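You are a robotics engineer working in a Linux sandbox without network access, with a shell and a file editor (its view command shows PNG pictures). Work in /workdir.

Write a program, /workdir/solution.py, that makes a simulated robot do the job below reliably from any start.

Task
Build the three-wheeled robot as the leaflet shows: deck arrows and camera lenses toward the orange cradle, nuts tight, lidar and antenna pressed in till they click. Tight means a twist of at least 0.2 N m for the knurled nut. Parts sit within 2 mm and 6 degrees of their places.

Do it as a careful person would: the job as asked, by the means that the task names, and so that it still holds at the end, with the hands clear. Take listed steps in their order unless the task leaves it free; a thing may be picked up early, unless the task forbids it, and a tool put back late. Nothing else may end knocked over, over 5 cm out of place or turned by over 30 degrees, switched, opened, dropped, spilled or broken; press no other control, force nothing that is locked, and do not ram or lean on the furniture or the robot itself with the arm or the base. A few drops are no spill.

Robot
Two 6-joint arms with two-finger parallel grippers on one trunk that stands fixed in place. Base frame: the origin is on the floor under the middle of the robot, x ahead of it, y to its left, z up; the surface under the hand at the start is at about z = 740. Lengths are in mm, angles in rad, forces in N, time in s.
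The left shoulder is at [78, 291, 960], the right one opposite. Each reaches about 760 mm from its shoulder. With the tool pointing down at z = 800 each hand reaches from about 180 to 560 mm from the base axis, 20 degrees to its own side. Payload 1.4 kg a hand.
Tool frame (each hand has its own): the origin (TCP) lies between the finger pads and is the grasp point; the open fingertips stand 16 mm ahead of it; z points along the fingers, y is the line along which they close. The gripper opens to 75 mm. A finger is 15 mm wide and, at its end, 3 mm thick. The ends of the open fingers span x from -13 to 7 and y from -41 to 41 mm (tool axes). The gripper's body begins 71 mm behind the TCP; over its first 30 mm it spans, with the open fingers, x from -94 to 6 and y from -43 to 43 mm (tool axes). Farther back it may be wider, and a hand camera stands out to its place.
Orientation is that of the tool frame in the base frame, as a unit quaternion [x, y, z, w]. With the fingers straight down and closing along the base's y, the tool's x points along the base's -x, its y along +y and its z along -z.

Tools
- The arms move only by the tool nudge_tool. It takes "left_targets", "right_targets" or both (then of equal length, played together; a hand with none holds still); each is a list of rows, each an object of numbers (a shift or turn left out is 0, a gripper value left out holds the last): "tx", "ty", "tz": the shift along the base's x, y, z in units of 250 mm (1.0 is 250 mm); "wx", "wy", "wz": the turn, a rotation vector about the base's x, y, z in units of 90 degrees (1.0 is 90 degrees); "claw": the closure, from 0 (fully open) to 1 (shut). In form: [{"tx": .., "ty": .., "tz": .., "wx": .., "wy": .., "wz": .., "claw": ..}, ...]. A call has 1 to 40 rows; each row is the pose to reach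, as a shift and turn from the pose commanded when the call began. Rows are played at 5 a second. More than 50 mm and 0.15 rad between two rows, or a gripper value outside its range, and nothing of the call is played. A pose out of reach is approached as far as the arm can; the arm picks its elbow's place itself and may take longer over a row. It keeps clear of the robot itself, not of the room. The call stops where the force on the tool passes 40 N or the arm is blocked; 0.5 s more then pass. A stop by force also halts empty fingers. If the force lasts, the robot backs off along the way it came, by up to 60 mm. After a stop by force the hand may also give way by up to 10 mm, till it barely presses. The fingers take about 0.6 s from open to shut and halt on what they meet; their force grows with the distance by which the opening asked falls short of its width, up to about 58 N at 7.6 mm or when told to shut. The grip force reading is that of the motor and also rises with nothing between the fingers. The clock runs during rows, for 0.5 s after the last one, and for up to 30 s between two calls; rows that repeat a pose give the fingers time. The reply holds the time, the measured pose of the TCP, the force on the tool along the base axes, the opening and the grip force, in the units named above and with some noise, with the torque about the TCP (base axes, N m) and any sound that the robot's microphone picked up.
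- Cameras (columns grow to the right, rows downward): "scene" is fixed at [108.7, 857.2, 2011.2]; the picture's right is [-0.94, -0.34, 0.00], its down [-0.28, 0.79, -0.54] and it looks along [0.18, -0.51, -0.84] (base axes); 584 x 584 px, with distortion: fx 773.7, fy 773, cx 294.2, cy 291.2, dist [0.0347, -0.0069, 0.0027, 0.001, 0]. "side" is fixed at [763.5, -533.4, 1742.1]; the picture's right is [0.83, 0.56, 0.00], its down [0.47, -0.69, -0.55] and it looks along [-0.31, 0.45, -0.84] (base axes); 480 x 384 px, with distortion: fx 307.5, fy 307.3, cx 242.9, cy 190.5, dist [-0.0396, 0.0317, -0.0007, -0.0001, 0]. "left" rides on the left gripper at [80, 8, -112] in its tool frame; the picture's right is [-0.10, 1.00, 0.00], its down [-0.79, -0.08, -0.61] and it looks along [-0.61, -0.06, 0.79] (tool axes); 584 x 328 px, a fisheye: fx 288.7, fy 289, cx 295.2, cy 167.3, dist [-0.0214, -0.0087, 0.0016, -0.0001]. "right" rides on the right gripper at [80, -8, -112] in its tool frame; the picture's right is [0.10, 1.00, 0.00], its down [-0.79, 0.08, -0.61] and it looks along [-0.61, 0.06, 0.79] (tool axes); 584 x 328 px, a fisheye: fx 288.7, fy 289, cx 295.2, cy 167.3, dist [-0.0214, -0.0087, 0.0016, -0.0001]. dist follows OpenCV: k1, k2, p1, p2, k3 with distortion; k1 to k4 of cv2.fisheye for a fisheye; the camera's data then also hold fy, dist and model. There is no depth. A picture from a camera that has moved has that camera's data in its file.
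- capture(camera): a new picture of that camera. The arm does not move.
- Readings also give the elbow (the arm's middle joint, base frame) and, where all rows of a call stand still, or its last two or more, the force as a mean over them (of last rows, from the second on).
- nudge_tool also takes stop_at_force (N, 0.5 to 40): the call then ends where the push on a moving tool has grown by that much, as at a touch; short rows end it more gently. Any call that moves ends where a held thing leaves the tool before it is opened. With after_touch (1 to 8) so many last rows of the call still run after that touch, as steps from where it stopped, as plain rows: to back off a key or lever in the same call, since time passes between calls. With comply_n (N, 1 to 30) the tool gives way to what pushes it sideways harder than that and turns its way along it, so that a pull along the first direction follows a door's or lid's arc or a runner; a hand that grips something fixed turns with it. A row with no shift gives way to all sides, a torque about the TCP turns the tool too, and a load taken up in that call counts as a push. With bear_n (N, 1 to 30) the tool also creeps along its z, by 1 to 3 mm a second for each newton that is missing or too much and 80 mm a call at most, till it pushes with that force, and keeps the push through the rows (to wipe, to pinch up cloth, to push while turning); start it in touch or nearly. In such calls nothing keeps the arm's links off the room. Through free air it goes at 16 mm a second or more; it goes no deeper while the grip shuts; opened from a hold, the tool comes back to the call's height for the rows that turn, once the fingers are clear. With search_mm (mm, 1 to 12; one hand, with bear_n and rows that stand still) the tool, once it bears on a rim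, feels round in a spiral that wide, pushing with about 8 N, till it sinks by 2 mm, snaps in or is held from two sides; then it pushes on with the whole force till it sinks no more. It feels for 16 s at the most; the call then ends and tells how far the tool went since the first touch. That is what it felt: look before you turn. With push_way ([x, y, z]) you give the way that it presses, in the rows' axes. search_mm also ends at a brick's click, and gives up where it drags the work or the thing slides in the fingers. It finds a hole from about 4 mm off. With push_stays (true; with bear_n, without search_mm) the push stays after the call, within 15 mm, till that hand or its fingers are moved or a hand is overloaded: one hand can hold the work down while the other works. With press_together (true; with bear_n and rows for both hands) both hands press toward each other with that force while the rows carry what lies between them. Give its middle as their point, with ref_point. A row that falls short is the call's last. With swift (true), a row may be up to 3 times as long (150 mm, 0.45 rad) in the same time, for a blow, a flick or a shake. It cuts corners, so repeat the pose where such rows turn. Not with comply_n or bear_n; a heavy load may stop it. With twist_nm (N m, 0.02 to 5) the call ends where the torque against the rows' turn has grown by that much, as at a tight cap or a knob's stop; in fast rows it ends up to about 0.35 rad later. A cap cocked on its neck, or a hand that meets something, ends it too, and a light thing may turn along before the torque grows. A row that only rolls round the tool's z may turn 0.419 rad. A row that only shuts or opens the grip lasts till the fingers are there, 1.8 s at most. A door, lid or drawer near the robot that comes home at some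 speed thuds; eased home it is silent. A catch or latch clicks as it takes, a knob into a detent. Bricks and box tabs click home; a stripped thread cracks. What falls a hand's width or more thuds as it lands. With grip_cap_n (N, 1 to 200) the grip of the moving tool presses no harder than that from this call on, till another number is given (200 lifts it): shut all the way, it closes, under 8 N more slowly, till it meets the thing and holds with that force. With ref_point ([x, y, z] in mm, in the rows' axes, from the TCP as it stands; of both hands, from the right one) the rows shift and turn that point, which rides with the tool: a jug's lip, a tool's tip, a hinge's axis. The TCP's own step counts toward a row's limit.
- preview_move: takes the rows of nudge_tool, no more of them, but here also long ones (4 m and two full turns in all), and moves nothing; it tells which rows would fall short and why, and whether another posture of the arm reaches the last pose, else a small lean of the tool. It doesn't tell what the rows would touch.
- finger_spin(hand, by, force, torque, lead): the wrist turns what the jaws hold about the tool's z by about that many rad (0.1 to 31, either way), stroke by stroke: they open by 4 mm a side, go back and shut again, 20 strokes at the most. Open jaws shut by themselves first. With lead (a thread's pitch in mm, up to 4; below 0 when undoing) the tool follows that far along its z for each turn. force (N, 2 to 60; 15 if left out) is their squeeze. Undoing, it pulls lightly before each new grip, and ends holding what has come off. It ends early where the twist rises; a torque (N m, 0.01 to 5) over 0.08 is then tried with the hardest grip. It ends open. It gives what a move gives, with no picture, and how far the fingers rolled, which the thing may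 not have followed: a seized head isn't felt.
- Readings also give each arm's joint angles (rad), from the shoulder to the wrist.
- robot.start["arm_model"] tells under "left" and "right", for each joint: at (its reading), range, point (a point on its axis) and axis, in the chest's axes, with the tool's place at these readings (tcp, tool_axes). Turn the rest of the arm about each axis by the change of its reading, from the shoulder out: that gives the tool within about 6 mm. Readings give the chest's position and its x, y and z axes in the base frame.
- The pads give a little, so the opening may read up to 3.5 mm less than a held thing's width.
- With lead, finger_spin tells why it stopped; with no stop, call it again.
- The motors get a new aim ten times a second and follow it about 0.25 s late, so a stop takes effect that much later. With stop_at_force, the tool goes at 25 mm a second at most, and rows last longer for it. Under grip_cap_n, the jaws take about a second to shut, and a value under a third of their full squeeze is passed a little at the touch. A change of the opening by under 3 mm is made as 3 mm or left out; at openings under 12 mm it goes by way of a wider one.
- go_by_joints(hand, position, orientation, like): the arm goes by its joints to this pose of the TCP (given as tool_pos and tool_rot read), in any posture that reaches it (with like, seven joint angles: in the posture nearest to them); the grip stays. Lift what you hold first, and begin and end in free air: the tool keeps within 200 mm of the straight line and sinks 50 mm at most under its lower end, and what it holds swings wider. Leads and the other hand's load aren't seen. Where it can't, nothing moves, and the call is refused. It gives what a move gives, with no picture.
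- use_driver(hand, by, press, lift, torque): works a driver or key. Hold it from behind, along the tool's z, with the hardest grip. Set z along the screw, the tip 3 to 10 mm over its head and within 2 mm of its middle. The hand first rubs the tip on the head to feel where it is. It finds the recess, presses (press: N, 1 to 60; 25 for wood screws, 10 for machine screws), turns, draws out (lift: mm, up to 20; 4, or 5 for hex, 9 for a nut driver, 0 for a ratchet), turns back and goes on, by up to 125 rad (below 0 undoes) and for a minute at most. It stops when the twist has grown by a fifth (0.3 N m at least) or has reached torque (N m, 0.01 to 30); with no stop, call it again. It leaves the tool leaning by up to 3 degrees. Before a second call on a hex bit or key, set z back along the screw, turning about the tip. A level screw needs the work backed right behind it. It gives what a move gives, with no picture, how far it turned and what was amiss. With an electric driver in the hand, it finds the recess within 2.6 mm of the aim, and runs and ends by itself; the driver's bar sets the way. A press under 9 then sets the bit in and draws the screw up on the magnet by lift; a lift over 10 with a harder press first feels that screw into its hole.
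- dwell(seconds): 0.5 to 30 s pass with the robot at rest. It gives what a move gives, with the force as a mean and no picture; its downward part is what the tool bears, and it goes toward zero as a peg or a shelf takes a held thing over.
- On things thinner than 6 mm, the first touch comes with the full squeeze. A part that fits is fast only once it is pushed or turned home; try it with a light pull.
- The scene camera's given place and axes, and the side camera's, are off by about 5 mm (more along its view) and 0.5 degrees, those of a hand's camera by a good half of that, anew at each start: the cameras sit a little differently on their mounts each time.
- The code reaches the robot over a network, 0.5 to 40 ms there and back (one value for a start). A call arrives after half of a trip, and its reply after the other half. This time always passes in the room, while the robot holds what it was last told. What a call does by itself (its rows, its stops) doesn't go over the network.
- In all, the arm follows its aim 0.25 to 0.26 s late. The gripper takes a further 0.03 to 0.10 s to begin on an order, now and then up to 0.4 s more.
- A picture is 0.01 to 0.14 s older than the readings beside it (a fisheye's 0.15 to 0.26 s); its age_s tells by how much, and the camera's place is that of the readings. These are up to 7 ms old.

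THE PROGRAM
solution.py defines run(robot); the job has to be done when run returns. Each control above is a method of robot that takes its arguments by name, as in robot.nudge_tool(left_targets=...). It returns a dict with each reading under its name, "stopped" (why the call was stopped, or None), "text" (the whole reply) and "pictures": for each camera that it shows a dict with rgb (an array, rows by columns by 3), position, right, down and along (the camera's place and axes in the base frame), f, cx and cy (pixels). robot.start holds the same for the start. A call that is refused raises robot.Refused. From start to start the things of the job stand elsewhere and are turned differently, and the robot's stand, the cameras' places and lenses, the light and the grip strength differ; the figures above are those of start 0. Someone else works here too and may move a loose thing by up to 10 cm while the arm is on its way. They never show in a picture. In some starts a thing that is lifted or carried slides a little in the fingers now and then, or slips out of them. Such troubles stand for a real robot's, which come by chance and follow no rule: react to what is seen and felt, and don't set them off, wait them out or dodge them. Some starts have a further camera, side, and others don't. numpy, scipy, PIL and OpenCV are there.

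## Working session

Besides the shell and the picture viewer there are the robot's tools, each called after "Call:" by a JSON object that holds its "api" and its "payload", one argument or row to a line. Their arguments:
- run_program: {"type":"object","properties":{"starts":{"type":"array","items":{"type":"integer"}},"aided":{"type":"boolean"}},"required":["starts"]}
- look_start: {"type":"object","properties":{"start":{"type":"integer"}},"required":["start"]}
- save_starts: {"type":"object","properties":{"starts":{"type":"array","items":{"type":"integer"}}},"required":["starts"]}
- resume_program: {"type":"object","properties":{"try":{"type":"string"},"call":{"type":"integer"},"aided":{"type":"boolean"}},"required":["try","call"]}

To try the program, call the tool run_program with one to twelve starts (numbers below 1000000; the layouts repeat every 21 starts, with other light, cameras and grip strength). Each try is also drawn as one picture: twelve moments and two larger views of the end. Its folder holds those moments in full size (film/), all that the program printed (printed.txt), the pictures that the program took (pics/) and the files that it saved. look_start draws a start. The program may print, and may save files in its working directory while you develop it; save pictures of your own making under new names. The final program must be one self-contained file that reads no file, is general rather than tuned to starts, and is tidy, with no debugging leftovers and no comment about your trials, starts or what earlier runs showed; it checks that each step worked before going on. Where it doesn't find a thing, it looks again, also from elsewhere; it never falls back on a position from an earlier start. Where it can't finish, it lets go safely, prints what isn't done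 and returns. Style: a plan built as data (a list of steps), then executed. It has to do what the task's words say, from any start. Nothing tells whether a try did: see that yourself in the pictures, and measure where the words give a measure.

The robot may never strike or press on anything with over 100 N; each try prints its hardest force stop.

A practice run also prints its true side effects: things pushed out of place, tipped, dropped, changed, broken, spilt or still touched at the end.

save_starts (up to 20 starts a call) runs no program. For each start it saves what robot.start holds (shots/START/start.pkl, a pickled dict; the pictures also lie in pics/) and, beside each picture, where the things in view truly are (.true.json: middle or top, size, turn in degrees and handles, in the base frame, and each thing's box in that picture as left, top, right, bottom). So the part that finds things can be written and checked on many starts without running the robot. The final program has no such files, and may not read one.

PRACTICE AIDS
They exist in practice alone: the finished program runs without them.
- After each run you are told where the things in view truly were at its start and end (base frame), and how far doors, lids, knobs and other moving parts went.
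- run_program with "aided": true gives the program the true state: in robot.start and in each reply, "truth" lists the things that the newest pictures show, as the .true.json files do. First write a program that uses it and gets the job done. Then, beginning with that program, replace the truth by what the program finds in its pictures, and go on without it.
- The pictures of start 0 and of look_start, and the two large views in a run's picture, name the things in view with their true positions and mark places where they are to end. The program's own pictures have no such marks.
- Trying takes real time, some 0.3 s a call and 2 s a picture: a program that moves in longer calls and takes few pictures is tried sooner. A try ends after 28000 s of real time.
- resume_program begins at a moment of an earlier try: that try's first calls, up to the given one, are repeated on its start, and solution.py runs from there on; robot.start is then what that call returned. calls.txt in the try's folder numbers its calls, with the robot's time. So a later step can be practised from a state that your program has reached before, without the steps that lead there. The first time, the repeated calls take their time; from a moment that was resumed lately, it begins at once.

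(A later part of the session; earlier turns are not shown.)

```bash
cd /workdir && cat src/d_vision.py
```

```text
# ---------------------------------------------------------------- pictures

class Picture:
    """One picture with its lens, and with what the arms hid from it."""

    def __init__(self, camera, data):
        self.camera, self.rgb = camera, np.asarray(data["rgb"])
        self.focal = np.array([data["f"], data.get("fy", data["f"])])
        self.centre = np.array([data["cx"], data["cy"]])
        self.fisheye = data.get("model") == "fisheye"
        self.dist = np.asarray(data.get("dist", np.zeros(5)), float)
        u, _, v = np.linalg.svd(np.array([data["right"], data["down"], data["along"]], float).T)
        self.read_pose = pose(u @ v, data["position"])
        self.size = np.array(self.rgb.shape[1::-1])
        self.tones = self.posture = None
        self.fingers, self.hands, self.links = [], [], np.zeros((0, 4))

    def balance(self, bench_colour):
        smooth = cv2.GaussianBlur(self.rgb.astype(np.float32), (0, 0), 0.6)
        self.tones = (smooth / bench_colour @ TO_TONES).astype(np.float32)

    def pixels(self, points):
        """Pixels of points that are given in the camera's frame."""
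        k = self.dist
        if self.fisheye:
            off = np.hypot(points[..., 0], points[..., 1]) + 1e-9
            angle = np.minimum(np.arctan2(off, points[..., 2]), 1.4)
            flat = points[..., :2] * (angle * np.polyval([*k[3::-1], 1], angle ** 2) / off)[..., None]
        else:
            x, y = (np.clip(points[..., i] / np.maximum(points[..., 2], 1e-3), -1.3, 1.3) for i in (0, 1))
            r2 = x * x + y * y
            gain = np.polyval([k[4], k[1], k[0], 1], r2)
            flat = np.stack([x * gain + 2 * k[2] * x * y + k[3] * (r2 + 2 * x * x),
                             y * gain + k[2] * (r2 + 2 * y * y) + 2 * k[3] * x * y], -1)
        return flat * self.focal + self.centre

    def rays(self, pixels):
        matrix = np.array([[self.focal[0], 0, self.centre[0]], [0, self.focal[1], self.centre[1]], [0, 0, 1]])
        undo = cv2.fisheye.undistortPoints if self.fisheye else cv2.undistortPoints
        flat = undo(np.ascontiguousarray(pixels, float).reshape(-1, 1, 2), matrix, self.dist)[:, 0]
        return unit(np.c_[flat, np.ones(len(flat))])

    def shows(self, pixels, border=3, vignette=True):
        inside = ((pixels > border) & (pixels < self.size - 1 - border)).all(-1)
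        if self.fisheye and vignette:
            inside &= norm((pixels - self.centre) / self.focal, axis=-1) < 0.98
        return inside


def sample(image, pixels):
    """The image's values at a two-dimensional array of pixels."""
    pixels = np.asarray(pixels, np.float32)
    return cv2.remap(image, pixels[..., 0], pixels[..., 1], cv2.INTER_LINEAR, borderMode=cv2.BORDER_REPLICATE)


def explained(seen, expected, material):
    """Like likeness, but a face may also lie in shadow, or something unknown may cover it."""
    plain = (material == MATERIAL["bench"]) | (material == MATERIAL["fixture"])
    dimmed = expected - np.where(plain, 0.24, 0.45)[..., None].astype(np.float32) * np.array([1, 0, 0], np.float32)
    shadow = np.where(plain, MATERIAL["shadow"], material)
    anything = 2.6 - 8 * (abs(seen[..., 1]) + abs(seen[..., 2])).clip(0, 0.3)
    return np.maximum(np.maximum(likeness(seen, expected, material), likeness(seen, dimmed, shadow) - 1), anything)


# ---------------------------------------------------------------- what is known, and how well

# How far the joints truly are from their readings, as mean and spread in degrees: a fixed zero, sag for
# each N m of load, play against the last motion, and a rest that follows no rule.
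JOINT_ERRORS = {
    "zero": ((0, 0, 0, 0, 0, 0), (0.6, 0.6, 0.7, 2.6, 2.2, 2.6)),
    "sag": ((0, 0.03, 0, 0.7, 1.0, 0), (0, 0.04, 0.08, 0.3, 0.6, 0)),
    "play": ((-0.15, -0.04, -0.03, -0.25, -0.1, -0.25), (0.07, 0.07, 0.07, 0.2, 0.1, 0.15)),
    "rest": ((0, 0, 0, 0, 0, 0), (0.08, 0.08, 0.1, 0.25, 0.15, 0.15)),
}
EDGE_COUNT, EDGE_NOISE = 30, 0.45


class Belief:
    """A Kalman filter over named blocks of six numbers, each a pose or a plain vector."""

    def __init__(self):
        self.values, self.slots, self.cov = {}, {}, np.zeros((0, 0))

    def copy(self):
        twin = Belief()
        twin.values, twin.slots, twin.cov = dict(self.values), dict(self.slots), self.cov.copy()
        return twin

    def span(self, name):
        return slice(6 * self.slots[name], 6 * self.slots[name] + 6)

    def put(self, name, value, cov, follows=None):
        """(Re)defines a block whose error is noise of this covariance plus a linear map of other blocks' errors."""
        if name not in self.slots:
            self.slots[name] = min(set(range(len(self.slots) + 1)) - set(self.slots.values()))
            self.cov = np.pad(self.cov, (0, max(0, 6 * self.slots[name] + 6 - len(self.cov))))
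        mapping = self.matrix(follows or {})
        cross, span = mapping @ self.cov, self.span(name)
        self.cov[span], self.cov[:, span] = cross, cross.T
        self.cov[span, span] = cross @ mapping.T + cov
        self.values[name] = value

    def loosen(self, name, cov):
        self.cov[self.span(name), self.span(name)] += cov

    def drop(self, name):
        self.slots.pop(name, None)
        self.values.pop(name, None)

    def matrix(self, parts):
        out = np.zeros((6, len(self.cov)))
        for name, part in parts.items():
            out[:, self.span(name)] += part
        return out

    def observe(self, matrix, surprise, noise):
        """Takes in a measurement of a linear map of the error."""
        cross = self.cov @ matrix.T
        gain = cross @ np.linalg.inv(matrix @ cross + noise)
        self.values = self.stepped(self.values, gain @ surprise)
        self.cov -= gain @ cross.T

    def stepped(self, values, step):
        return {name: twisted(value, step[self.span(name)]) if value.ndim == 2 else value + step[self.span(name)]
                for name, value in values.items()}


@dataclass(eq=False)
class Body:
    """A rigid thing. Its pose is a block of the belief, in the base frame or in that of the hand that holds it."""
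    kind: str
    shape: Shape
    hand: str = None
    seated: bool = False


@dataclass
class Posture:
    """An arm as it was read, and the factors by which the blocks of its error model turn its joints."""
    hand: str
    joints: np.ndarray
    tool: np.ndarray
    factors: dict


@dataclass
class Edges:
    """Points on a body's visible edges, with the edges found across each of them in a picture."""
    index: np.ndarray
    pixels: np.ndarray
    normals: np.ndarray
    slopes: np.ndarray
    steps: np.ndarray
    filters: np.ndarray
    trust: np.ndarray
    offsets: np.ndarray = None
    scores: np.ndarray = None


class Sight:
    """Keeps the belief about arms, cameras and bodies, and corrects it from pictures."""

    def __init__(self):
        self.belief, self.bodies, self.postures, self.openings = Belief(), [], {}, {}
        self.bench_colours, self.station = {}, shift(470, 0, BENCH)
        self.random = np.random.default_rng(1)
        self.fingers = {}
        for hand in HANDS:
            for block, (mean, sigma) in JOINT_ERRORS.items():
                self.belief.put((hand, block), radians(mean), np.diag(radians(sigma) ** 2))
            self.belief.put((hand, "base"), pose(at=arm_base(hand)) @ turn("y", radians(-0.85)), spread(8, 8, 3, 0.4, 0.5, 0.1))
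            self.belief.put((hand, "mount"), np.eye(4), spread(1.8, 1.8, 3.5, 0.25, 0.25, 0.25))
            self.fingers[hand] = [Body(kind, SHAPES[kind], hand) for kind in ("finger+", "finger-", "palm")]
        self.add("trunk", np.eye(4), np.zeros((6, 6)))

    # ---- arms and cameras

    def read(self, hand, joints, opening):
        """Takes in an arm's readings. The part of its error that follows no rule fades as its joints move."""
        old = self.postures.get(hand)
        play = np.zeros(6)
        if old:
            travel = joints - old.joints
            travel *= abs(travel) > 0.0015
            play = np.clip(old.factors[hand, "play"] + travel / 0.004, -1, 1)
            keep = np.exp(-abs(travel) / 0.25 - norm(travel) / 1.0 - 0.05 * (travel != 0))
            block = hand, "rest"
            self.belief.put(block, self.belief.values[block] * keep,
                            np.diag(radians(JOINT_ERRORS["rest"][1]) ** 2 * (1 - keep ** 2)), {block: np.diag(keep)})
        self.postures[hand] = Posture(hand, joints, tool_at(hand, joints), self.factors(hand, joints, play))
        self.openings[hand] = opening
        for body, side in zip(self.fingers[hand], (0.5, -0.5, 0)):
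            self.belief.put(body, shift(y=side * opening), spread(0.1, 0.3, 0.1, 0.02, 0.02, 0.02))

    @staticmethod
    def factors(hand, joints, play):
        return {(hand, "zero"): np.ones(6), (hand, "sag"): gravity_load(hand, joints),
                (hand, "play"): play, (hand, "rest"): np.ones(6)}

    def joint_error(self, factors):
        return sum(self.belief.values[block] * factor for block, factor in factors.items())

    def take(self, camera, data):
        picture = Picture(camera, data)
        if camera in HANDS:
            now = self.postures[camera]
            rest = camera, "rest"
            self.belief.put(picture, self.belief.values[rest], np.diag(radians([0.02] * 6) ** 2), {rest: np.eye(6)})
            factors = {picture if block == rest else block: factor for block, factor in now.factors.items()}
            picture.posture = Posture(camera, now.joints, picture.read_pose, factors)
            picture.fingers = [(body.shape, inverse(picture.read_pose) @ now.tool @ self.belief.values[body])
                               for body in self.fingers[camera]]
        elif camera not in self.belief.values:
            self.belief.put(camera, np.eye(4), spread(5, 5, 8, 0.5, 0.5, 0.5))
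        others = [hand for hand in HANDS if hand != camera]
        picture.hands = [(body.shape, self.where(body)) for hand in others for body in self.fingers[hand]]
        picture.links = np.vstack([link_balls(hand, self.joints(hand)) for hand in others])
        picture.balance(self.bench_colour(picture))
        return picture

    def bench_colour(self, picture):
        pixels = np.stack(np.meshgrid(*(np.arange(6, n, 12) for n in picture.size)), -1).reshape(-1, 2)
        pixels = pixels[picture.shows(pixels)]
        _, material, _ = self.cast(picture, picture.rays(pixels))
        colours = picture.rgb[pixels[:, 1], pixels[:, 0]][material == MATERIAL["bench"]].astype(float)
        if len(colours) > 40:
            level = colours.sum(1)
            middling = (level >= np.percentile(level, 35)) & (level <= np.percentile(level, 70))
            self.bench_colours[picture.camera] = np.median(colours[middling], axis=0) + 1
        return self.bench_colours.get(picture.camera, np.full(3, 125.0))

    def true_frame(self, posture, local=np.eye(4)):
        """Where a frame that rides on the tool truly is, and how that depends on the blocks."""
        joints = posture.joints + self.joint_error(posture.factors)
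        frame = tool_at(posture.hand, joints) @ inverse(tool_at(posture.hand, posture.joints)) @ posture.tool
        stand, base = self.stand(posture.hand), (posture.hand, "base")
        slopes = twist_axes(stand) @ jacobian(posture.hand, joints, (frame @ local)[:3, 3])
        parts = {block: slopes * factor for block, factor in posture.factors.items()}
        return stand @ frame, {**parts, base: twist_at((stand @ frame @ local - self.belief.values[base])[:3, 3])}

    def stand(self, hand):
        """Takes poses from where the arm should stand to where it does."""
        return self.belief.values[hand, "base"] @ pose(at=-arm_base(hand))

    def joints(self, hand):
        """The arm's true joint angles."""
        return self.postures[hand].joints + self.joint_error(self.postures[hand].factors)

    def linked(self, thing):
        """Pose of a body or of a picture's camera in the base frame, and its slopes by the blocks."""
        if isinstance(thing, Picture):
            block = (thing.camera, "mount") if thing.posture else thing.camera
            local = self.belief.values[block]
            parent, parts = self.true_frame(thing.posture, local) if thing.posture else (thing.read_pose, {})
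        else:
            block, local = thing, self.belief.values[thing]
            parent, parts = self.true_frame(self.postures[thing.hand], local) if thing.hand else (np.eye(4), {})
        return parent @ local, {**parts, block: twist_axes(parent)}

    def where(self, thing):
        return self.linked(thing)[0]

    def tool(self, hand):
        return self.true_frame(self.postures[hand])[0]

    def relation(self, body, other):
        """Matrix from the belief's error to the body's twist against another thing, about the body's origin."""
        (frame, parts), (other_frame, other_parts) = self.linked(body), self.linked(other)
        offset = frame[:3, 3] - other_frame[:3, 3]
        return self.belief.matrix(parts) - twist_at(offset) @ self.belief.matrix(other_parts)

    # ---- bodies

    def add(self, kind, frame, cov, follows=None):
        body = Body(kind, SHAPES[kind])
        self.bodies.append(body)
        self.belief.put(body, frame, cov, follows)
        return body

    def forget(self, thing):
        self.belief.drop(thing)
        if thing in self.bodies:
            self.bodies.remove(thing)

    def attach(self, body, hand, grasp):
        """The pads centre a part and turn it square to them; along them it stays as it was."""
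        slip = twist_between(np.eye(4), inverse(self.tool(hand)) @ self.where(body) @ grasp) * (1, 0, 1, 0, 1, 0)
        body.hand = hand
        self.belief.put(body, twisted(np.eye(4), slip) @ inverse(grasp), np.zeros((6, 6)))
        self.loosen_grip(body, spread(1.2, 0.4, 1.2, 1.5, 2, 1.5))

    def loosen_grip(self, body, cov):
        lever = twist_at(self.belief.values[body][:3, 3])
        self.belief.loosen(body, lever @ cov @ lever.T)

    def release(self, body, cov):
        frame, parts = self.linked(body)
        body.hand = None
        self.belief.put(body, frame, cov, parts)

    def tie(self, body, base, frame, cov):
        """Takes the body to be at this frame, give or take the covariance, and to share the errors of the base."""
        base_frame, parts = self.linked(base)
        lever = twist_at(frame[:3, 3] - base_frame[:3, 3])
        self.belief.put(body, frame, cov, {block: lever @ part for block, part in parts.items()})

    def on_bench(self, points, margin=5):
        spot = carry(inverse(self.station), points)[..., :2]
        return ((spot > BENCH_AREA[0] + margin) & (spot < BENCH_AREA[1] - margin)).all(-1)

    def cast(self, picture, rays, skip=None):
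        """Depth, material and normal that each ray of the picture should meet."""
        camera = self.where(picture)
        origin, ways = camera[:3, 3], rays @ camera[:3, :3].T
        depth = np.where(ways[:, 2] < -0.01, (BENCH - origin[2]) / np.minimum(ways[:, 2], -0.01), 1e5)
        spots = origin + ways * depth[:, None]
        beside_trunk = (spots[:, 0] < 205) & (abs(spots[:, 1]) < 460)
        material = np.select([~self.on_bench(spots), beside_trunk], [MATERIAL["unknown"], MATERIAL["gloom"]], MATERIAL["bench"])
        normal = np.tile(UP, (len(rays), 1))
        toward = picture.links[:, :3] - origin
        along = ways @ toward.T
        covered = (((toward ** 2).sum(1) - along ** 2 < (picture.links[:, 3] + 12) ** 2) & (along > 0)).any(1)
        depth[covered], material[covered] = 1, MATERIAL["unknown"]
        scene = [(body.shape, self.where(body)) for body in self.bodies if body is not skip] + picture.hands
        if picture.posture:
            unmounted = camera @ inverse(self.belief.values[picture.camera, "mount"])
            scene += [(shape, unmounted @ local) for shape, local in picture.fingers]
        for shape, frame in scene:
            toward = carry(frame, shape.middle) - origin
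            along = ways @ toward
            near = np.flatnonzero((toward @ toward - along ** 2 < shape.radius ** 2) & (along > -shape.radius))
            if len(near):
                far, stuff, facing = shape.hit(carry(inverse(frame), origin), ways[near] @ frame[:3, :3])
                closer = far < depth[near]
                near = near[closer]
                depth[near], material[near], normal[near] = far[closer], stuff[closer], facing[closer] @ frame[:3, :3].T
        return depth, material, normal

    def presence(self, picture, body):
        """How much better the picture's colours agree with the body than with its absence, and over how many pixels."""
        shape, frame, camera = body.shape, self.where(body), self.where(picture)
        relative = inverse(camera) @ frame
        points = carry(relative, shape.skin)
        rays, depth, pixels = unit(points), norm(points, axis=1), picture.pixels(points)
        facing = -(shape.skin_normals @ relative[:3, :3].T * rays).sum(1)
        seen = np.flatnonzero((facing > 0.1) & picture.shows(pixels))
        if len(seen):
            seen = seen[self.cast(picture, rays[seen])[0] > depth[seen] - 2]
        if not len(seen):
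            return 0.0, 0.0
        found = shades(sample(picture.tones, pixels[None, seen])[0])
        _, behind, normal = self.cast(picture, rays[seen], body)
        material = shape.skin_materials[seen]
        gain = (likeness(found, shades(lit(material, shape.skin_normals[seen] @ frame[2, :3])), material)
                - explained(found, shades(lit(behind, normal[:, 2])), behind))
        area = shape.skin_areas()[seen] * facing[seen] * (picture.focal[0] / depth[seen]) ** 2
        return np.clip(gain, -4, 6) @ area / area.sum(), area.sum()

    # ---- fitting a body to a picture

    def edges(self, picture, body, most=320):
        """The body's edges that the picture should show, with the step in tones that is expected across each."""
        shape, frame, camera = body.shape, self.where(body), self.where(picture)
        relative = inverse(camera) @ frame
        toward = shape.edge_points - inverse(relative)[:3, 3]
        front = [(faces * toward).sum(1) < 0 for faces in shape.edge_faces]
        index = np.flatnonzero(np.where(shape.edge_round, front[0] != front[1], front[0] | front[1]))
        points = carry(relative, shape.edge_points[index])
        pixels = picture.pixels(points)
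        ways = picture.pixels(points + 0.2 * shape.edge_ways[index] @ relative[:3, :3].T) - pixels
        seen = np.flatnonzero(picture.shows(pixels) & (norm(ways, axis=1) * norm(points, axis=1) > 0.05 * picture.focal[0]))
        cells = np.c_[pixels[seen] // 2.5, np.arctan2(ways[seen, 1], ways[seen, 0]) % np.pi // 0.8]
        seen = seen[np.unique(cells, axis=0, return_index=True)[1]]
        seen = self.random.permutation(seen)[:3 * most]
        if len(seen):
            seen = seen[self.cast(picture, unit(points[seen]))[0] > norm(points[seen], axis=1) - 0.7][:int(1.4 * most)]
        if len(seen) < 6:
            return None
        index, points, pixels = index[seen], points[seen], pixels[seen]
        normals = unit(ways[seen])[:, ::-1] * (1, -1)
        beside = pixels + np.array([-1.6, -0.3, 0.3, 1.6])[:, None, None] * normals
        depth, material, facing = (a.reshape(4, len(seen), *a.shape[1:]) for a in self.cast(picture, picture.rays(beside)))
        tones = lit(material, facing[..., 2])
        steps = tones[2] - tones[1]
        varies = np.hypot(*(MATERIAL_TABLE[material[1:3], 3] * tones[1:3, :, 0] + 0.05))
        filters = steps / np.c_[varies, [0.12] * len(seen), [0.12] * len(seen)] ** 2
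        trust = np.sqrt((filters * steps).sum(1))
        trust[(material == MATERIAL["rubber"]).any(0)] *= 0.3
        real = (material[1] != material[2]) | ((facing[1] * facing[2]).sum(1) < 0.8) | (abs(depth[1] - depth[2]) > 6)
        clutter = norm(tones[0] - tones[1], axis=1) + norm(tones[3] - tones[2], axis=1)
        usable = real & (clutter < 0.6 * norm(steps, axis=1) + 0.05)
        gripper = material == MATERIAL["gripper"]
        usable &= gripper[1] != gripper[2] if body.kind.startswith("finger") else ~gripper.any(0)
        gradient = np.stack([(picture.pixels(points + 0.1 * way) - pixels) * 10 for way in camera[:3, :3]], -1)
        gradient = (gradient * normals[..., None]).sum(1)
        slopes = np.c_[gradient, np.cross(carry(camera, points) - frame[:3, 3], gradient)]
        keep = np.flatnonzero(usable)[:most]
        if len(keep) < 6:
            return None
        return Edges(*(a[keep] for a in (index, pixels, normals, slopes, steps, filters, trust)))

    @staticmethod
    def search(picture, edges, reach):
        """Finds the likeliest few edges across each point."""
        offsets = np.arange(-reach - 1.5, reach + 1.6, 0.5)
        line = edges.pixels[:, None] + offsets[:, None] * edges.normals[:, None]
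        along = (edges.normals[:, ::-1] * (1, -1))[:, None]
        profile = sum(sample(picture.tones, line + k * along) for k in (-1, 0, 1)) / 3
        change = profile[:, 4:] - profile[:, :-4]
        sure = edges.trust > 0.9
        expected = np.maximum((edges.filters * edges.steps).sum(1), 1e-6)
        response = np.where(sure[:, None], (change * edges.filters[:, None]).sum(2) / (0.5 * expected[:, None]),
                            abs(change[..., 0]) / 0.2)
        before, middle, after = response[:, :-2], response[:, 1:-1], response[:, 2:]
        peak = (middle > before) & (middle >= after) & (middle > 0.12) & picture.shows(line[:, 3:-3], 1)
        exact = offsets[3:-3] + 0.25 * (after - before) / np.maximum(2 * middle - before - after, 1e-6)
        score = np.where(peak, np.tanh(1.6 * middle), 0)
        best = np.argsort(-score / (1 + (exact / (1.5 * reach)) ** 2), axis=1)[:, :3 if reach < 8 else 5]
        edges.offsets = np.clip(np.take_along_axis(exact, best, 1), -99, 99)
        edges.scores = np.take_along_axis(score, best, 1)

    def match(self, edges, cov, reach):
        """The twist that best lays the edges on those found: information, its gradient and the share matched."""
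        weight = np.clip(edges.trust / 2, 0.25, 1)
        weight *= min(1, EDGE_COUNT / weight.sum())
        root = np.linalg.cholesky(cov)
        slopes = edges.slopes @ root

        def agree(guesses, width):
            misses = edges.offsets - (guesses @ slopes.T)[..., None]
            fits = edges.scores / (1 + (misses / width) ** 2) ** 2
            best = fits.argmax(-1)[..., None]
            fits, misses = (np.take_along_axis(a, best, -1)[..., 0] for a in (fits, misses))
            return fits * weight, misses, 2 * fits @ weight - (guesses ** 2).sum(1) / 2

        guesses = np.zeros((1, 6))
        if reach > 6:
            tried = self.random.normal(size=(40 * int(reach), 6))
            guesses = np.vstack([guesses, tried[np.argsort(-agree(tried, max(2, reach / 6))[2])[:int(reach)]]])
        for width in np.r_[np.geomspace(max(2.5, reach / 5), 1.3, 8), 1.3, 1.3]:
            fits, misses, _ = agree(guesses, width)
            fits = fits / (EDGE_NOISE * width / 1.3) ** 2
            guesses = guesses + np.linalg.solve(np.einsum("gn,ni,nj->gij", fits, slopes, slopes, optimize=True) + np.eye(6),
                                                ((fits * misses) @ slopes - guesses)[..., None])[..., 0]
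        fits, misses, merit = agree(guesses, 1.3)
        best = merit.argmax()
        share = agree(guesses[best:best + 1], 2.0)[0].sum() / weight.sum()
        weighted = edges.slopes.T * fits[best] / EDGE_NOISE ** 2
        return weighted @ edges.slopes, weighted @ (misses[best] + slopes @ guesses[best]), share

    def fit(self, picture, body, least=0.45):
        """Corrects the belief by the body's edges in the picture, if at least that share of them is found.

        Gives the share, 0 if it is less, and None where the picture shows too little of the body.
        """
        belief = self.belief
        prior, step, slack = belief.values, np.zeros(len(belief.cov)), np.inf
        for _ in range(5):
            edges = self.edges(picture, body)
            if edges is None:
                belief.values = prior
                return None
            relation = self.relation(body, picture)
            cross = belief.cov @ relation.T
            cov, done = relation @ cross + spread(0.02, 0.02, 0.02, 0.01, 0.01, 0.01), relation @ step
            unsure = np.sqrt(np.percentile(((edges.slopes @ cov) * edges.slopes).sum(1), 80))
            if min(slack, unsure) > 7:
                step, slack = cross @ np.linalg.solve(cov, Canvas(self, picture, body).align(self, body, cov)), 4
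                belief.values = belief.stepped(prior, step)
                continue
            slack = min(slack, unsure)
            reach = np.ceil(2.8 * slack + 2.5)
            self.search(picture, edges, reach)
            information, gradient, share = self.match(edges, cov * (slack / unsure) ** 2, reach)
            gain = cross @ np.linalg.inv(np.eye(6) + information @ cov)
            step, slack = gain @ (gradient + information @ done), 1.2
            belief.values = belief.stepped(prior, step)
            if np.percentile(abs(edges.slopes @ (relation @ step - done)), 90) < 1.2:
                break
        if not body.kind.startswith("finger"): note("   fit", picture.camera, body.kind, share, len(edges.index), self.presence(picture, body), "moved", relation @ step * np.repeat([1, 57.3], 3), "sd", np.sqrt(np.diag(cov)) * np.repeat([1, 57.3], 3))  #dbg
        if share < least:
            belief.values = prior
            return 0.0
        belief.cov -= gain @ information @ cross.T
        belief.cov = (belief.cov + belief.cov.T) / 2
        return share
```

```bash
cd /workdir && cat src/c_parts.py src/h_eyes.py
```

```text
# ---------------------------------------------------------------- the kit, the station and the hand

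STUD_OUT, STUD_TOP = 66.0, 131.0
THIRDS = turn("z", np.arange(3) * 2 * np.pi / 3)
STATION = turn("z", np.pi)
LYING = turn("y", np.pi / 2)
BENCH_AREA = np.array([(-235, -620), (465, 615)])
DECK_RACKS = np.array([(45, 235, 12), (45, -235, 12)])


def hexagon(far, near):
    half = (near - far / 2) / np.sin(np.pi / 3)
    return np.vstack(carry(THIRDS, [(far, -half, 0), (far, half, 0)]))[:, :2]


def cradle(material):
    return [box(xs, (side * inner, side * 22.2), (29.9, 41.3), material) for side in (-1, 1)
            for xs, inner in (((59.9, 96.2), 18.7), ((59.9, 63.3), 14.1), ((92.7, 96.2), 14.1))]


def rim(middle, half_x, half_y, top, material):
    """A rectangular frame on a deck, given by its inner half sizes."""
    wall = 2.25
    x0, x1, y = middle - half_x, middle + half_x, half_y + wall
    return [box(xs, ys, (3.5, top), material) for xs, ys in (
        ((x0 - wall, x0), (-y, y)), ((x1, x1 + wall), (-y, y)),
        ((x0 - wall, x1 + wall), (half_y, y)), ((x0 - wall, x1 + wall), (-y, -half_y)))]


def deck(material, arrows):
    solids = [cylinder(86.05, 0, 3.5, material, sides=72),
              *threefold([cylinder(3.25, 1, 3.55, "hole", (-STUD_OUT, 0), sides=12)])]
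    for x, y in arrows:
        solids += [prism([(x, y - 13.2), (x, y + 13.2), (x + 15.6, y)], 1, 3.6, "orange"),
                   box((x - 10.3, x), (y - 4.8, y + 4.8), (1, 3.6), "orange")]
    return solids


def spacer(half, material):
    return [cylinder(7, -half, half, material), cylinder(3.05, -half - 0.05, half + 0.05, "hole", sides=12)]


# Sections of a finger: z, x from, x to, gap to the pad's plane, thickness at the front and at the back.
FINGER = np.array([(14.3, -4.6, 6.6, 0, 2.7, 2), (-12.4, -28.9, 6.6, 0.35, 7.5, 3), (-40, -60, 7.1, 2.1, 18.4, 7)])


def finger(side):
    sections = [[(front, side * gap, z), (front, side * thick, z), (back, side * gap, z), (back, side * thin, z)]
                for z, back, front, gap, thick, thin in FINGER]
    return [(np.array(a + b), "gripper") for a, b in zip(sections, sections[1:])]


def racks():
    """The racks on the bench, from the middle of the chassis, whose orange cradle points along -x."""
    solids = [box((-158, -121), (165, 385), (0, 16), "fixture"), box((-188, -163), (-406, -135), (0, 6), "fixture"),
              box((-20, 110), (-408, -372), (0, 14.5), "fixture"), box((-25, 115), (-418, -360), (0, 4), "fixture")]
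    solids += [box((-5, 95), (y - 5, y + 5), (0, 12), "fixture") for y in (-280, -190, 190, 280)]
    solids += [cylinder(2.5, 6, 20, "steel", (-175, -155 - 46 * k), sides=8) for k in range(6)]
    return solids


SOLIDS = {
    "chassis": [prism(hexagon(96.7, 80), 25.9, 29.9, "plate"), prism(hexagon(92.7, 75.8), 0, 25.9, "wood"),
                *cradle("orange"), *threefold(cradle("black"))[6:],
                *threefold([cylinder(2.85, 29.9, 130.6, "steel", (-STUD_OUT, 0), sides=16),
                            box((-89.8, -81), (-14.75, 14.75), (26.4, 33.4), "dark"),
                            box((-89.8, -75.8), (-14.75, 14.75), (0, 26.4), "wood")])],
    "racks": racks(),
    "trunk": [box((-80, 167), (-433, 433), (798, 861), "unknown"), box((-80, 110), (-300, 300), (0, 798), "unknown"),
              cylinder(32, 861, 1900, "unknown", (-48, 0), sides=8),
              *(cylinder(46, 861, 985, "unknown", arm_base(hand)[:2], sides=8) for hand in HANDS)],
    "leaflet": [box((0, 192), (-210, 210), (0, 3), "paper"),
                *moved(turn("y", radians(29.5)), [box((0, 3), (-210, 210), (1, 303), "paper")]),
                (np.array([(x, y, z) for x, z in ((6, 3), (190, 3), (125, 210)) for y in (-140, 140)], float), "unknown")],
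    "drive": [box((-13.55, 13.55), (-17.55, 17.55), (-14.45, 14.45), "alloy"),
              *moved(LYING, [cylinder(11.9, -43.7, -13.55, "steel"), cylinder(11.9, -51.5, -43.7, "black"),
                             cylinder(25.6, 19, 39.5, "rubber"), cylinder(19, 19, 40, "blue")])],
    "short": spacer(15, "ink"),
    "long": spacer(25, "red"),
    "lower": [*deck("teal", [(-12.8, -62.2), (-12.8, 62.2)]), *rim(-8.1, 18.95, 36.95, 16, "rim"),
              *rim(52.1, 17.95, 28.95, 11, "rim")],
    "upper": [*deck("white", [(-27.5, -50.1)]), *rim(57.9, 12.9, 33.9, 11, "black"),
              cylinder(18.5, 3.5, 17, "black", sides=32), cylinder(10.1, 3.5, 17.05, "hole"),
              cylinder(7.5, 3.5, 12.6, "brass", (-30.2, 52)), cylinder(3.6, 3.5, 12.65, "hole", (-30.2, 52), sides=12)],
    "nut": [cylinder(13.1, 6.3, 17, "brass"), cylinder(5.9, 0, 6.3, "brass"), cylinder(2.8, -0.05, 17.05, "hole", sides=12)],
    "battery": [box((-17.65, 17.65), (-35.5, 35.5), (0, 30), "yellow"), box((-12, 12), (-25, 25), (1, 30.1), "label")],
    "computer": [box((-16.5, 16.5), (-27.6, 27.6), (0, 16.7), "purple"), box((-12.9, 12.9), (-22.5, 22.5), (16.7, 22), "fins")],
    "stereo": [box((-11.3, 11.3), (-32.3, 32.3), (0, 27.95), "case"), box((-11.25, 11.25), (-32.25, 32.25), (1, 28), "fixture"),
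               box((0, 11.4), (-30, 30), (10.9, 25.5), "black")],
    "lidar": [cylinder(9.1, 0, 8.3, "black"), cylinder(24.65, 8.3, 22.3, "dark", sides=32),
              cylinder(23.1, 22.3, 43.35, "black", sides=32), cylinder(23.05, 23, 43.4, "dark", sides=32)],
    "antenna": [cylinder(6.35, 0, 24.4, "black", sides=16), cylinder(4.6, 24.4, 78, "black", top_radius=3.6, sides=16)],
    "finger+": finger(1),
    "finger-": finger(-1),
    "palm": [box((-98, 10), (-66, 66), (-75, -38), "unknown"), cylinder(33, -260, -75, "unknown", (-44, 0), sides=8),
             box((-20, 68), (-12, 12), (-122, -106), "unknown")],
}
SHAPES = {kind: Shape(solids) for kind, solids in SOLIDS.items()}

UPRIGHT = np.eye(4)[None]
TUMBLES = np.concatenate([turn("x", radians([90, 180, 270])), turn("y", radians([90, 270]))])
ROUND = turn("z", np.arange(24) * np.pi / 12)
HALF_TURNS = turn("z", np.array([0, np.pi]))
ROUND_BOTH_WAYS = np.concatenate([ROUND, ROUND @ turn("x", np.pi)])


@dataclass
class Kind:
    """What the bodies of one shape have in common."""
    name: str
    stances: np.ndarray
    turns: np.ndarray
    tilts: float = radians(2)
    raised: float = 1.0
    swing: float = np.pi


KINDS = {
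    "chassis": Kind("chassis", STATION[None], UPRIGHT, radians(0.01), 0, 0.6),
    "leaflet": Kind("leaflet", UPRIGHT, UPRIGHT, radians(0.01), 0, 0.6),
    "lower": Kind("lower deck", UPRIGHT, UPRIGHT, radians(6)),
    "upper": Kind("upper deck", UPRIGHT, UPRIGHT, radians(6)),
    "battery": Kind("battery", UPRIGHT, HALF_TURNS),
    "computer": Kind("computer", UPRIGHT, HALF_TURNS),
    "drive": Kind("drive unit", turn("y", radians([-11.3, 0])), UPRIGHT, radians(12)),
    "lidar": Kind("lidar", UPRIGHT, ROUND),
    "antenna": Kind("antenna", np.array([np.eye(4), turn("y", radians(91))]), ROUND),
    "long": Kind("long spacer", np.array([np.eye(4), LYING]), ROUND_BOTH_WAYS, radians(6)),
    "nut": Kind("nut", UPRIGHT, ROUND),
    "stereo": Kind("stereo camera", UPRIGHT, UPRIGHT),
    "short": Kind("short spacer", np.array([np.eye(4), LYING]), ROUND_BOTH_WAYS, radians(6)),
}


def finger_balls():
    """Balls (x, y, z, radius) that fill the finger on the side of +y, its pad at y = 0."""
    balls = []
    for z in (14.5, 11, 7, 3, -2, -8, -15, -23, -32, -42, -52):
        back = np.interp(-z, (-16, 12.4, 40, 52), (-5, -29, -60, -96))
        radius = np.interp(-z, (-16, 12.4, 40, 52), (1.5, 3.7, 9.2, 12))
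        count = int((7 - back - 2 * radius) / max(4, 1.5 * radius)) + 2
        balls += [(x, radius, z, radius) for x in np.linspace(back + radius, 7 - radius, count)]
    return np.array(balls)


FINGER_BALLS = finger_balls()
PALM_BALLS = np.array([(x, y, -66, 12) for x in np.linspace(-85, -2, 6) for y in np.linspace(-32, 32, 5)]
                      + [(x, y, -88, 14) for x in np.linspace(-80, -8, 4) for y in (-29, 0, 29)]
                      + [(-44, 0, z, 31) for z in (-110, -135, -165)] + [(x, 0, -114, 7) for x in range(0, 70, 12)])


def hand_balls(hand, opening):
    """Balls that fill a hand, in its tool frame. They swell away from the tips, where the hand's place is less sure."""
    one = FINGER_BALLS + (0, opening / 2, 0, 0)
    balls = np.vstack([one, one * (1, -1, 1, 1), PALM_BALLS, (82, -8 * SIDE[hand], -115, 16)])
    balls[:, 3] += 0.025 * np.maximum(np.hypot(balls[:, 0], balls[:, 2]) - 30, 0)
    return balls


def link_balls(hand, joints):
    """Balls along the wrist and the arm, in the base frame."""
    frames = arm_frames(hand, joints)
    along = [(3, [(-62, 0, 74, 33), (0, 0, 30, 38), (0, 0, 0, 42)]),
             (2, [(-60 * min(1, 3 * u), 0, 245 * u, 45) for u in (0, 0.2, 0.4, 0.6, 0.8)]),
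             (1, [(0, 0, 264 * u, 48) for u in (0.55, 0.78)])]
    return np.concatenate([placed(frames[link], np.array(balls, float)) for link, balls in along], -2)


def placed(frame, balls):
    middles = carry(frame, balls[:, :3])
    return np.concatenate([middles, np.broadcast_to(balls[:, 3:], middles.shape[:-1] + (1,))], -1)


# ---------------------------------------------------------------- looking

KIT = {"lower": 1, "upper": 1, "battery": 1, "computer": 1, "drive": 3, "long": 3, "nut": 3,
       "lidar": 1, "stereo": 1, "antenna": 1, "short": 3}
SWEEP = [(-120, 170), (-130, 440), (70, 470), (230, 420), (190, 150)]


class Eyes:
    """Takes the cameras where they are needed, and keeps the list of bodies true to what they show."""

    def __init__(self, rig):
        self.rig, self.sight, self.album, self.chassis = rig, rig.sight, [], None

    def parts(self, kind):
        return [body for body in self.sight.bodies if body.kind == kind]

    def missing(self):
        return [kind for kind, count in KIT.items() for _ in range(count - len(self.parts(kind)))]

    def keep(self, count):
        """Drops all but the last pictures."""
        while len(self.album) > count:
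            self.sight.forget(self.album.pop(0))

    def shoot(self, camera):
        """A new picture, by which the camera's place is corrected from what is built so far."""
        picture = self.rig.capture(camera)
        self.album.append(picture)
        self.keep(30)
        for body in self.sight.bodies:
            if body is self.chassis or body.seated and body.kind in ("lower", "upper"):
                self.sight.fit(picture, body)
        return picture

    def look(self, arm, target, near, far, slope, space=None, **wishes):
        travel(arm, (space or Space(arm)).viewpoint(np.array(target, float), near, far, slope, **wishes))
        return self.shoot(arm.hand)

    def nearest_arm(self, point):
        return min(self.rig.arms.values(), key=lambda arm: norm(arm_base(arm.hand) - point) + 1000 * bool(arm.load))

    def calibrate(self):
        """Finds the chassis, and learns from it how the arms and cameras truly stand."""
        sight = self.sight
        for heading in (1.05, 1.25, 0.85, 1.1):
            pictures = []
            for arm in self.rig.arms.values():
                travel(arm, PARKED[arm.hand] + (SIDE[arm.hand] * heading, 0, 0, 0, 0, 0))
                pictures.append(self.shoot(arm.hand))
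            for picture in pictures:
                for finger in sight.fingers[picture.camera][:2]:
                    sight.fit(picture, finger)
            found = [found for picture in pictures for found in Search(sight, [picture]).candidates("chassis")[:1]]
            for frame, _, _ in sorted(found, key=lambda found: -found[2]):
                before = sight.belief.copy()
                chassis = sight.add("chassis", shift(*frame[:3, 3]) @ STATION, spread(35, 35, 0.01, 0.01, 0.01, 8))
                if all(sight.fit(picture, chassis, 0.6) for picture in pictures):
                    self.chassis = chassis
                    break
                sight.forget(chassis)
                sight.belief = before
            if self.chassis:
                break
        else:
            raise Trouble("the chassis is not to be seen")
        sight.station = sight.where(self.chassis) @ STATION
        for arm in self.rig.arms.values():
            for roll, slope in ((-70, 60), (0, 75), (70, 45)):
                picture = self.look(arm, carry(sight.where(self.chassis), (0, 0, 40)), 270, 340, slope, roll=radians(roll))
                for finger in sight.fingers[arm.hand][:2]:
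                    sight.fit(picture, finger)
        sight.station = sight.where(self.chassis) @ STATION
        sight.tie(sight.add("racks", sight.station, np.eye(6)), self.chassis, sight.station, spread(0.3, 0.3, 0.1, 0.01, 0.01, 0.05))
        Search(sight, self.album).find("leaflet")

    def sweep(self):
        """Pictures of the whole bench."""
        for arm in self.rig.arms.values():
            for x, y in SWEEP:
                target = carry(self.sight.station, (x, -SIDE[arm.hand] * y, 0)) + self.sight.random.normal(size=3) * (20, 20, 0)
                self.look(arm, target, 300, 460, 60)
            travel(arm, PARKED[arm.hand])
        for camera in self.rig.fixed_cameras:
            self.shoot(camera)

    def search(self):
        """Looks in the pictures at hand for whatever is not known; tells whether all is known then."""
        search = Search(self.sight, self.album)
        for kind in ["leaflet"] * (not self.parts("leaflet")) + self.missing():
            body = search.find(kind)
            note("found", kind, body and self.sight.where(body)[:3, 3])  #dbg
        return not self.missing()

    def survey(self):
        for _ in range(2):
            self.sweep()
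            if self.search():
                break
        self.rig.floor = BENCH
        self.keep(0)

    def check(self, picture, *wanted):
        """Fits the loose parts that are near in the picture, and looks for those that are gone; tells whether none was."""
        sight, gone = self.sight, []
        for body in sorted(sight.bodies, key=lambda body: -body.shape.radius):
            if body.kind in KIT and not body.seated and not body.hand:
                gain, area = sight.presence(picture, body)
                if body in wanted or area > 300:
                    if gain < -0.8 or sight.fit(picture, body, 0.4) == 0 and (gain < 0.3 or body in wanted):
                        gone.append(body)
        if gone:
            self.relocate(gone)
        return not gone

    def relocate(self, bodies):
        """Looks for these parts anew: first round where they were, then all over the bench."""
        places = [self.sight.where(body)[:3, 3] for body in bodies]
        note("relocate", [body.kind for body in bodies], places)  #dbg
        for body in bodies:
            self.sight.forget(body)
        self.keep(1)
        self.rig.floor = BENCH + 60
        for place in places[:3]:
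            ways = []
            for slope in (70, 45):
                picture = self.look(self.nearest_arm(place), (*place[:2], BENCH + 20), 300, 420, slope, unlike=ways)
                ways.append(self.sight.where(picture)[:3, 2])
        if self.search():
            self.rig.floor = BENCH
        else:
            self.survey()
```

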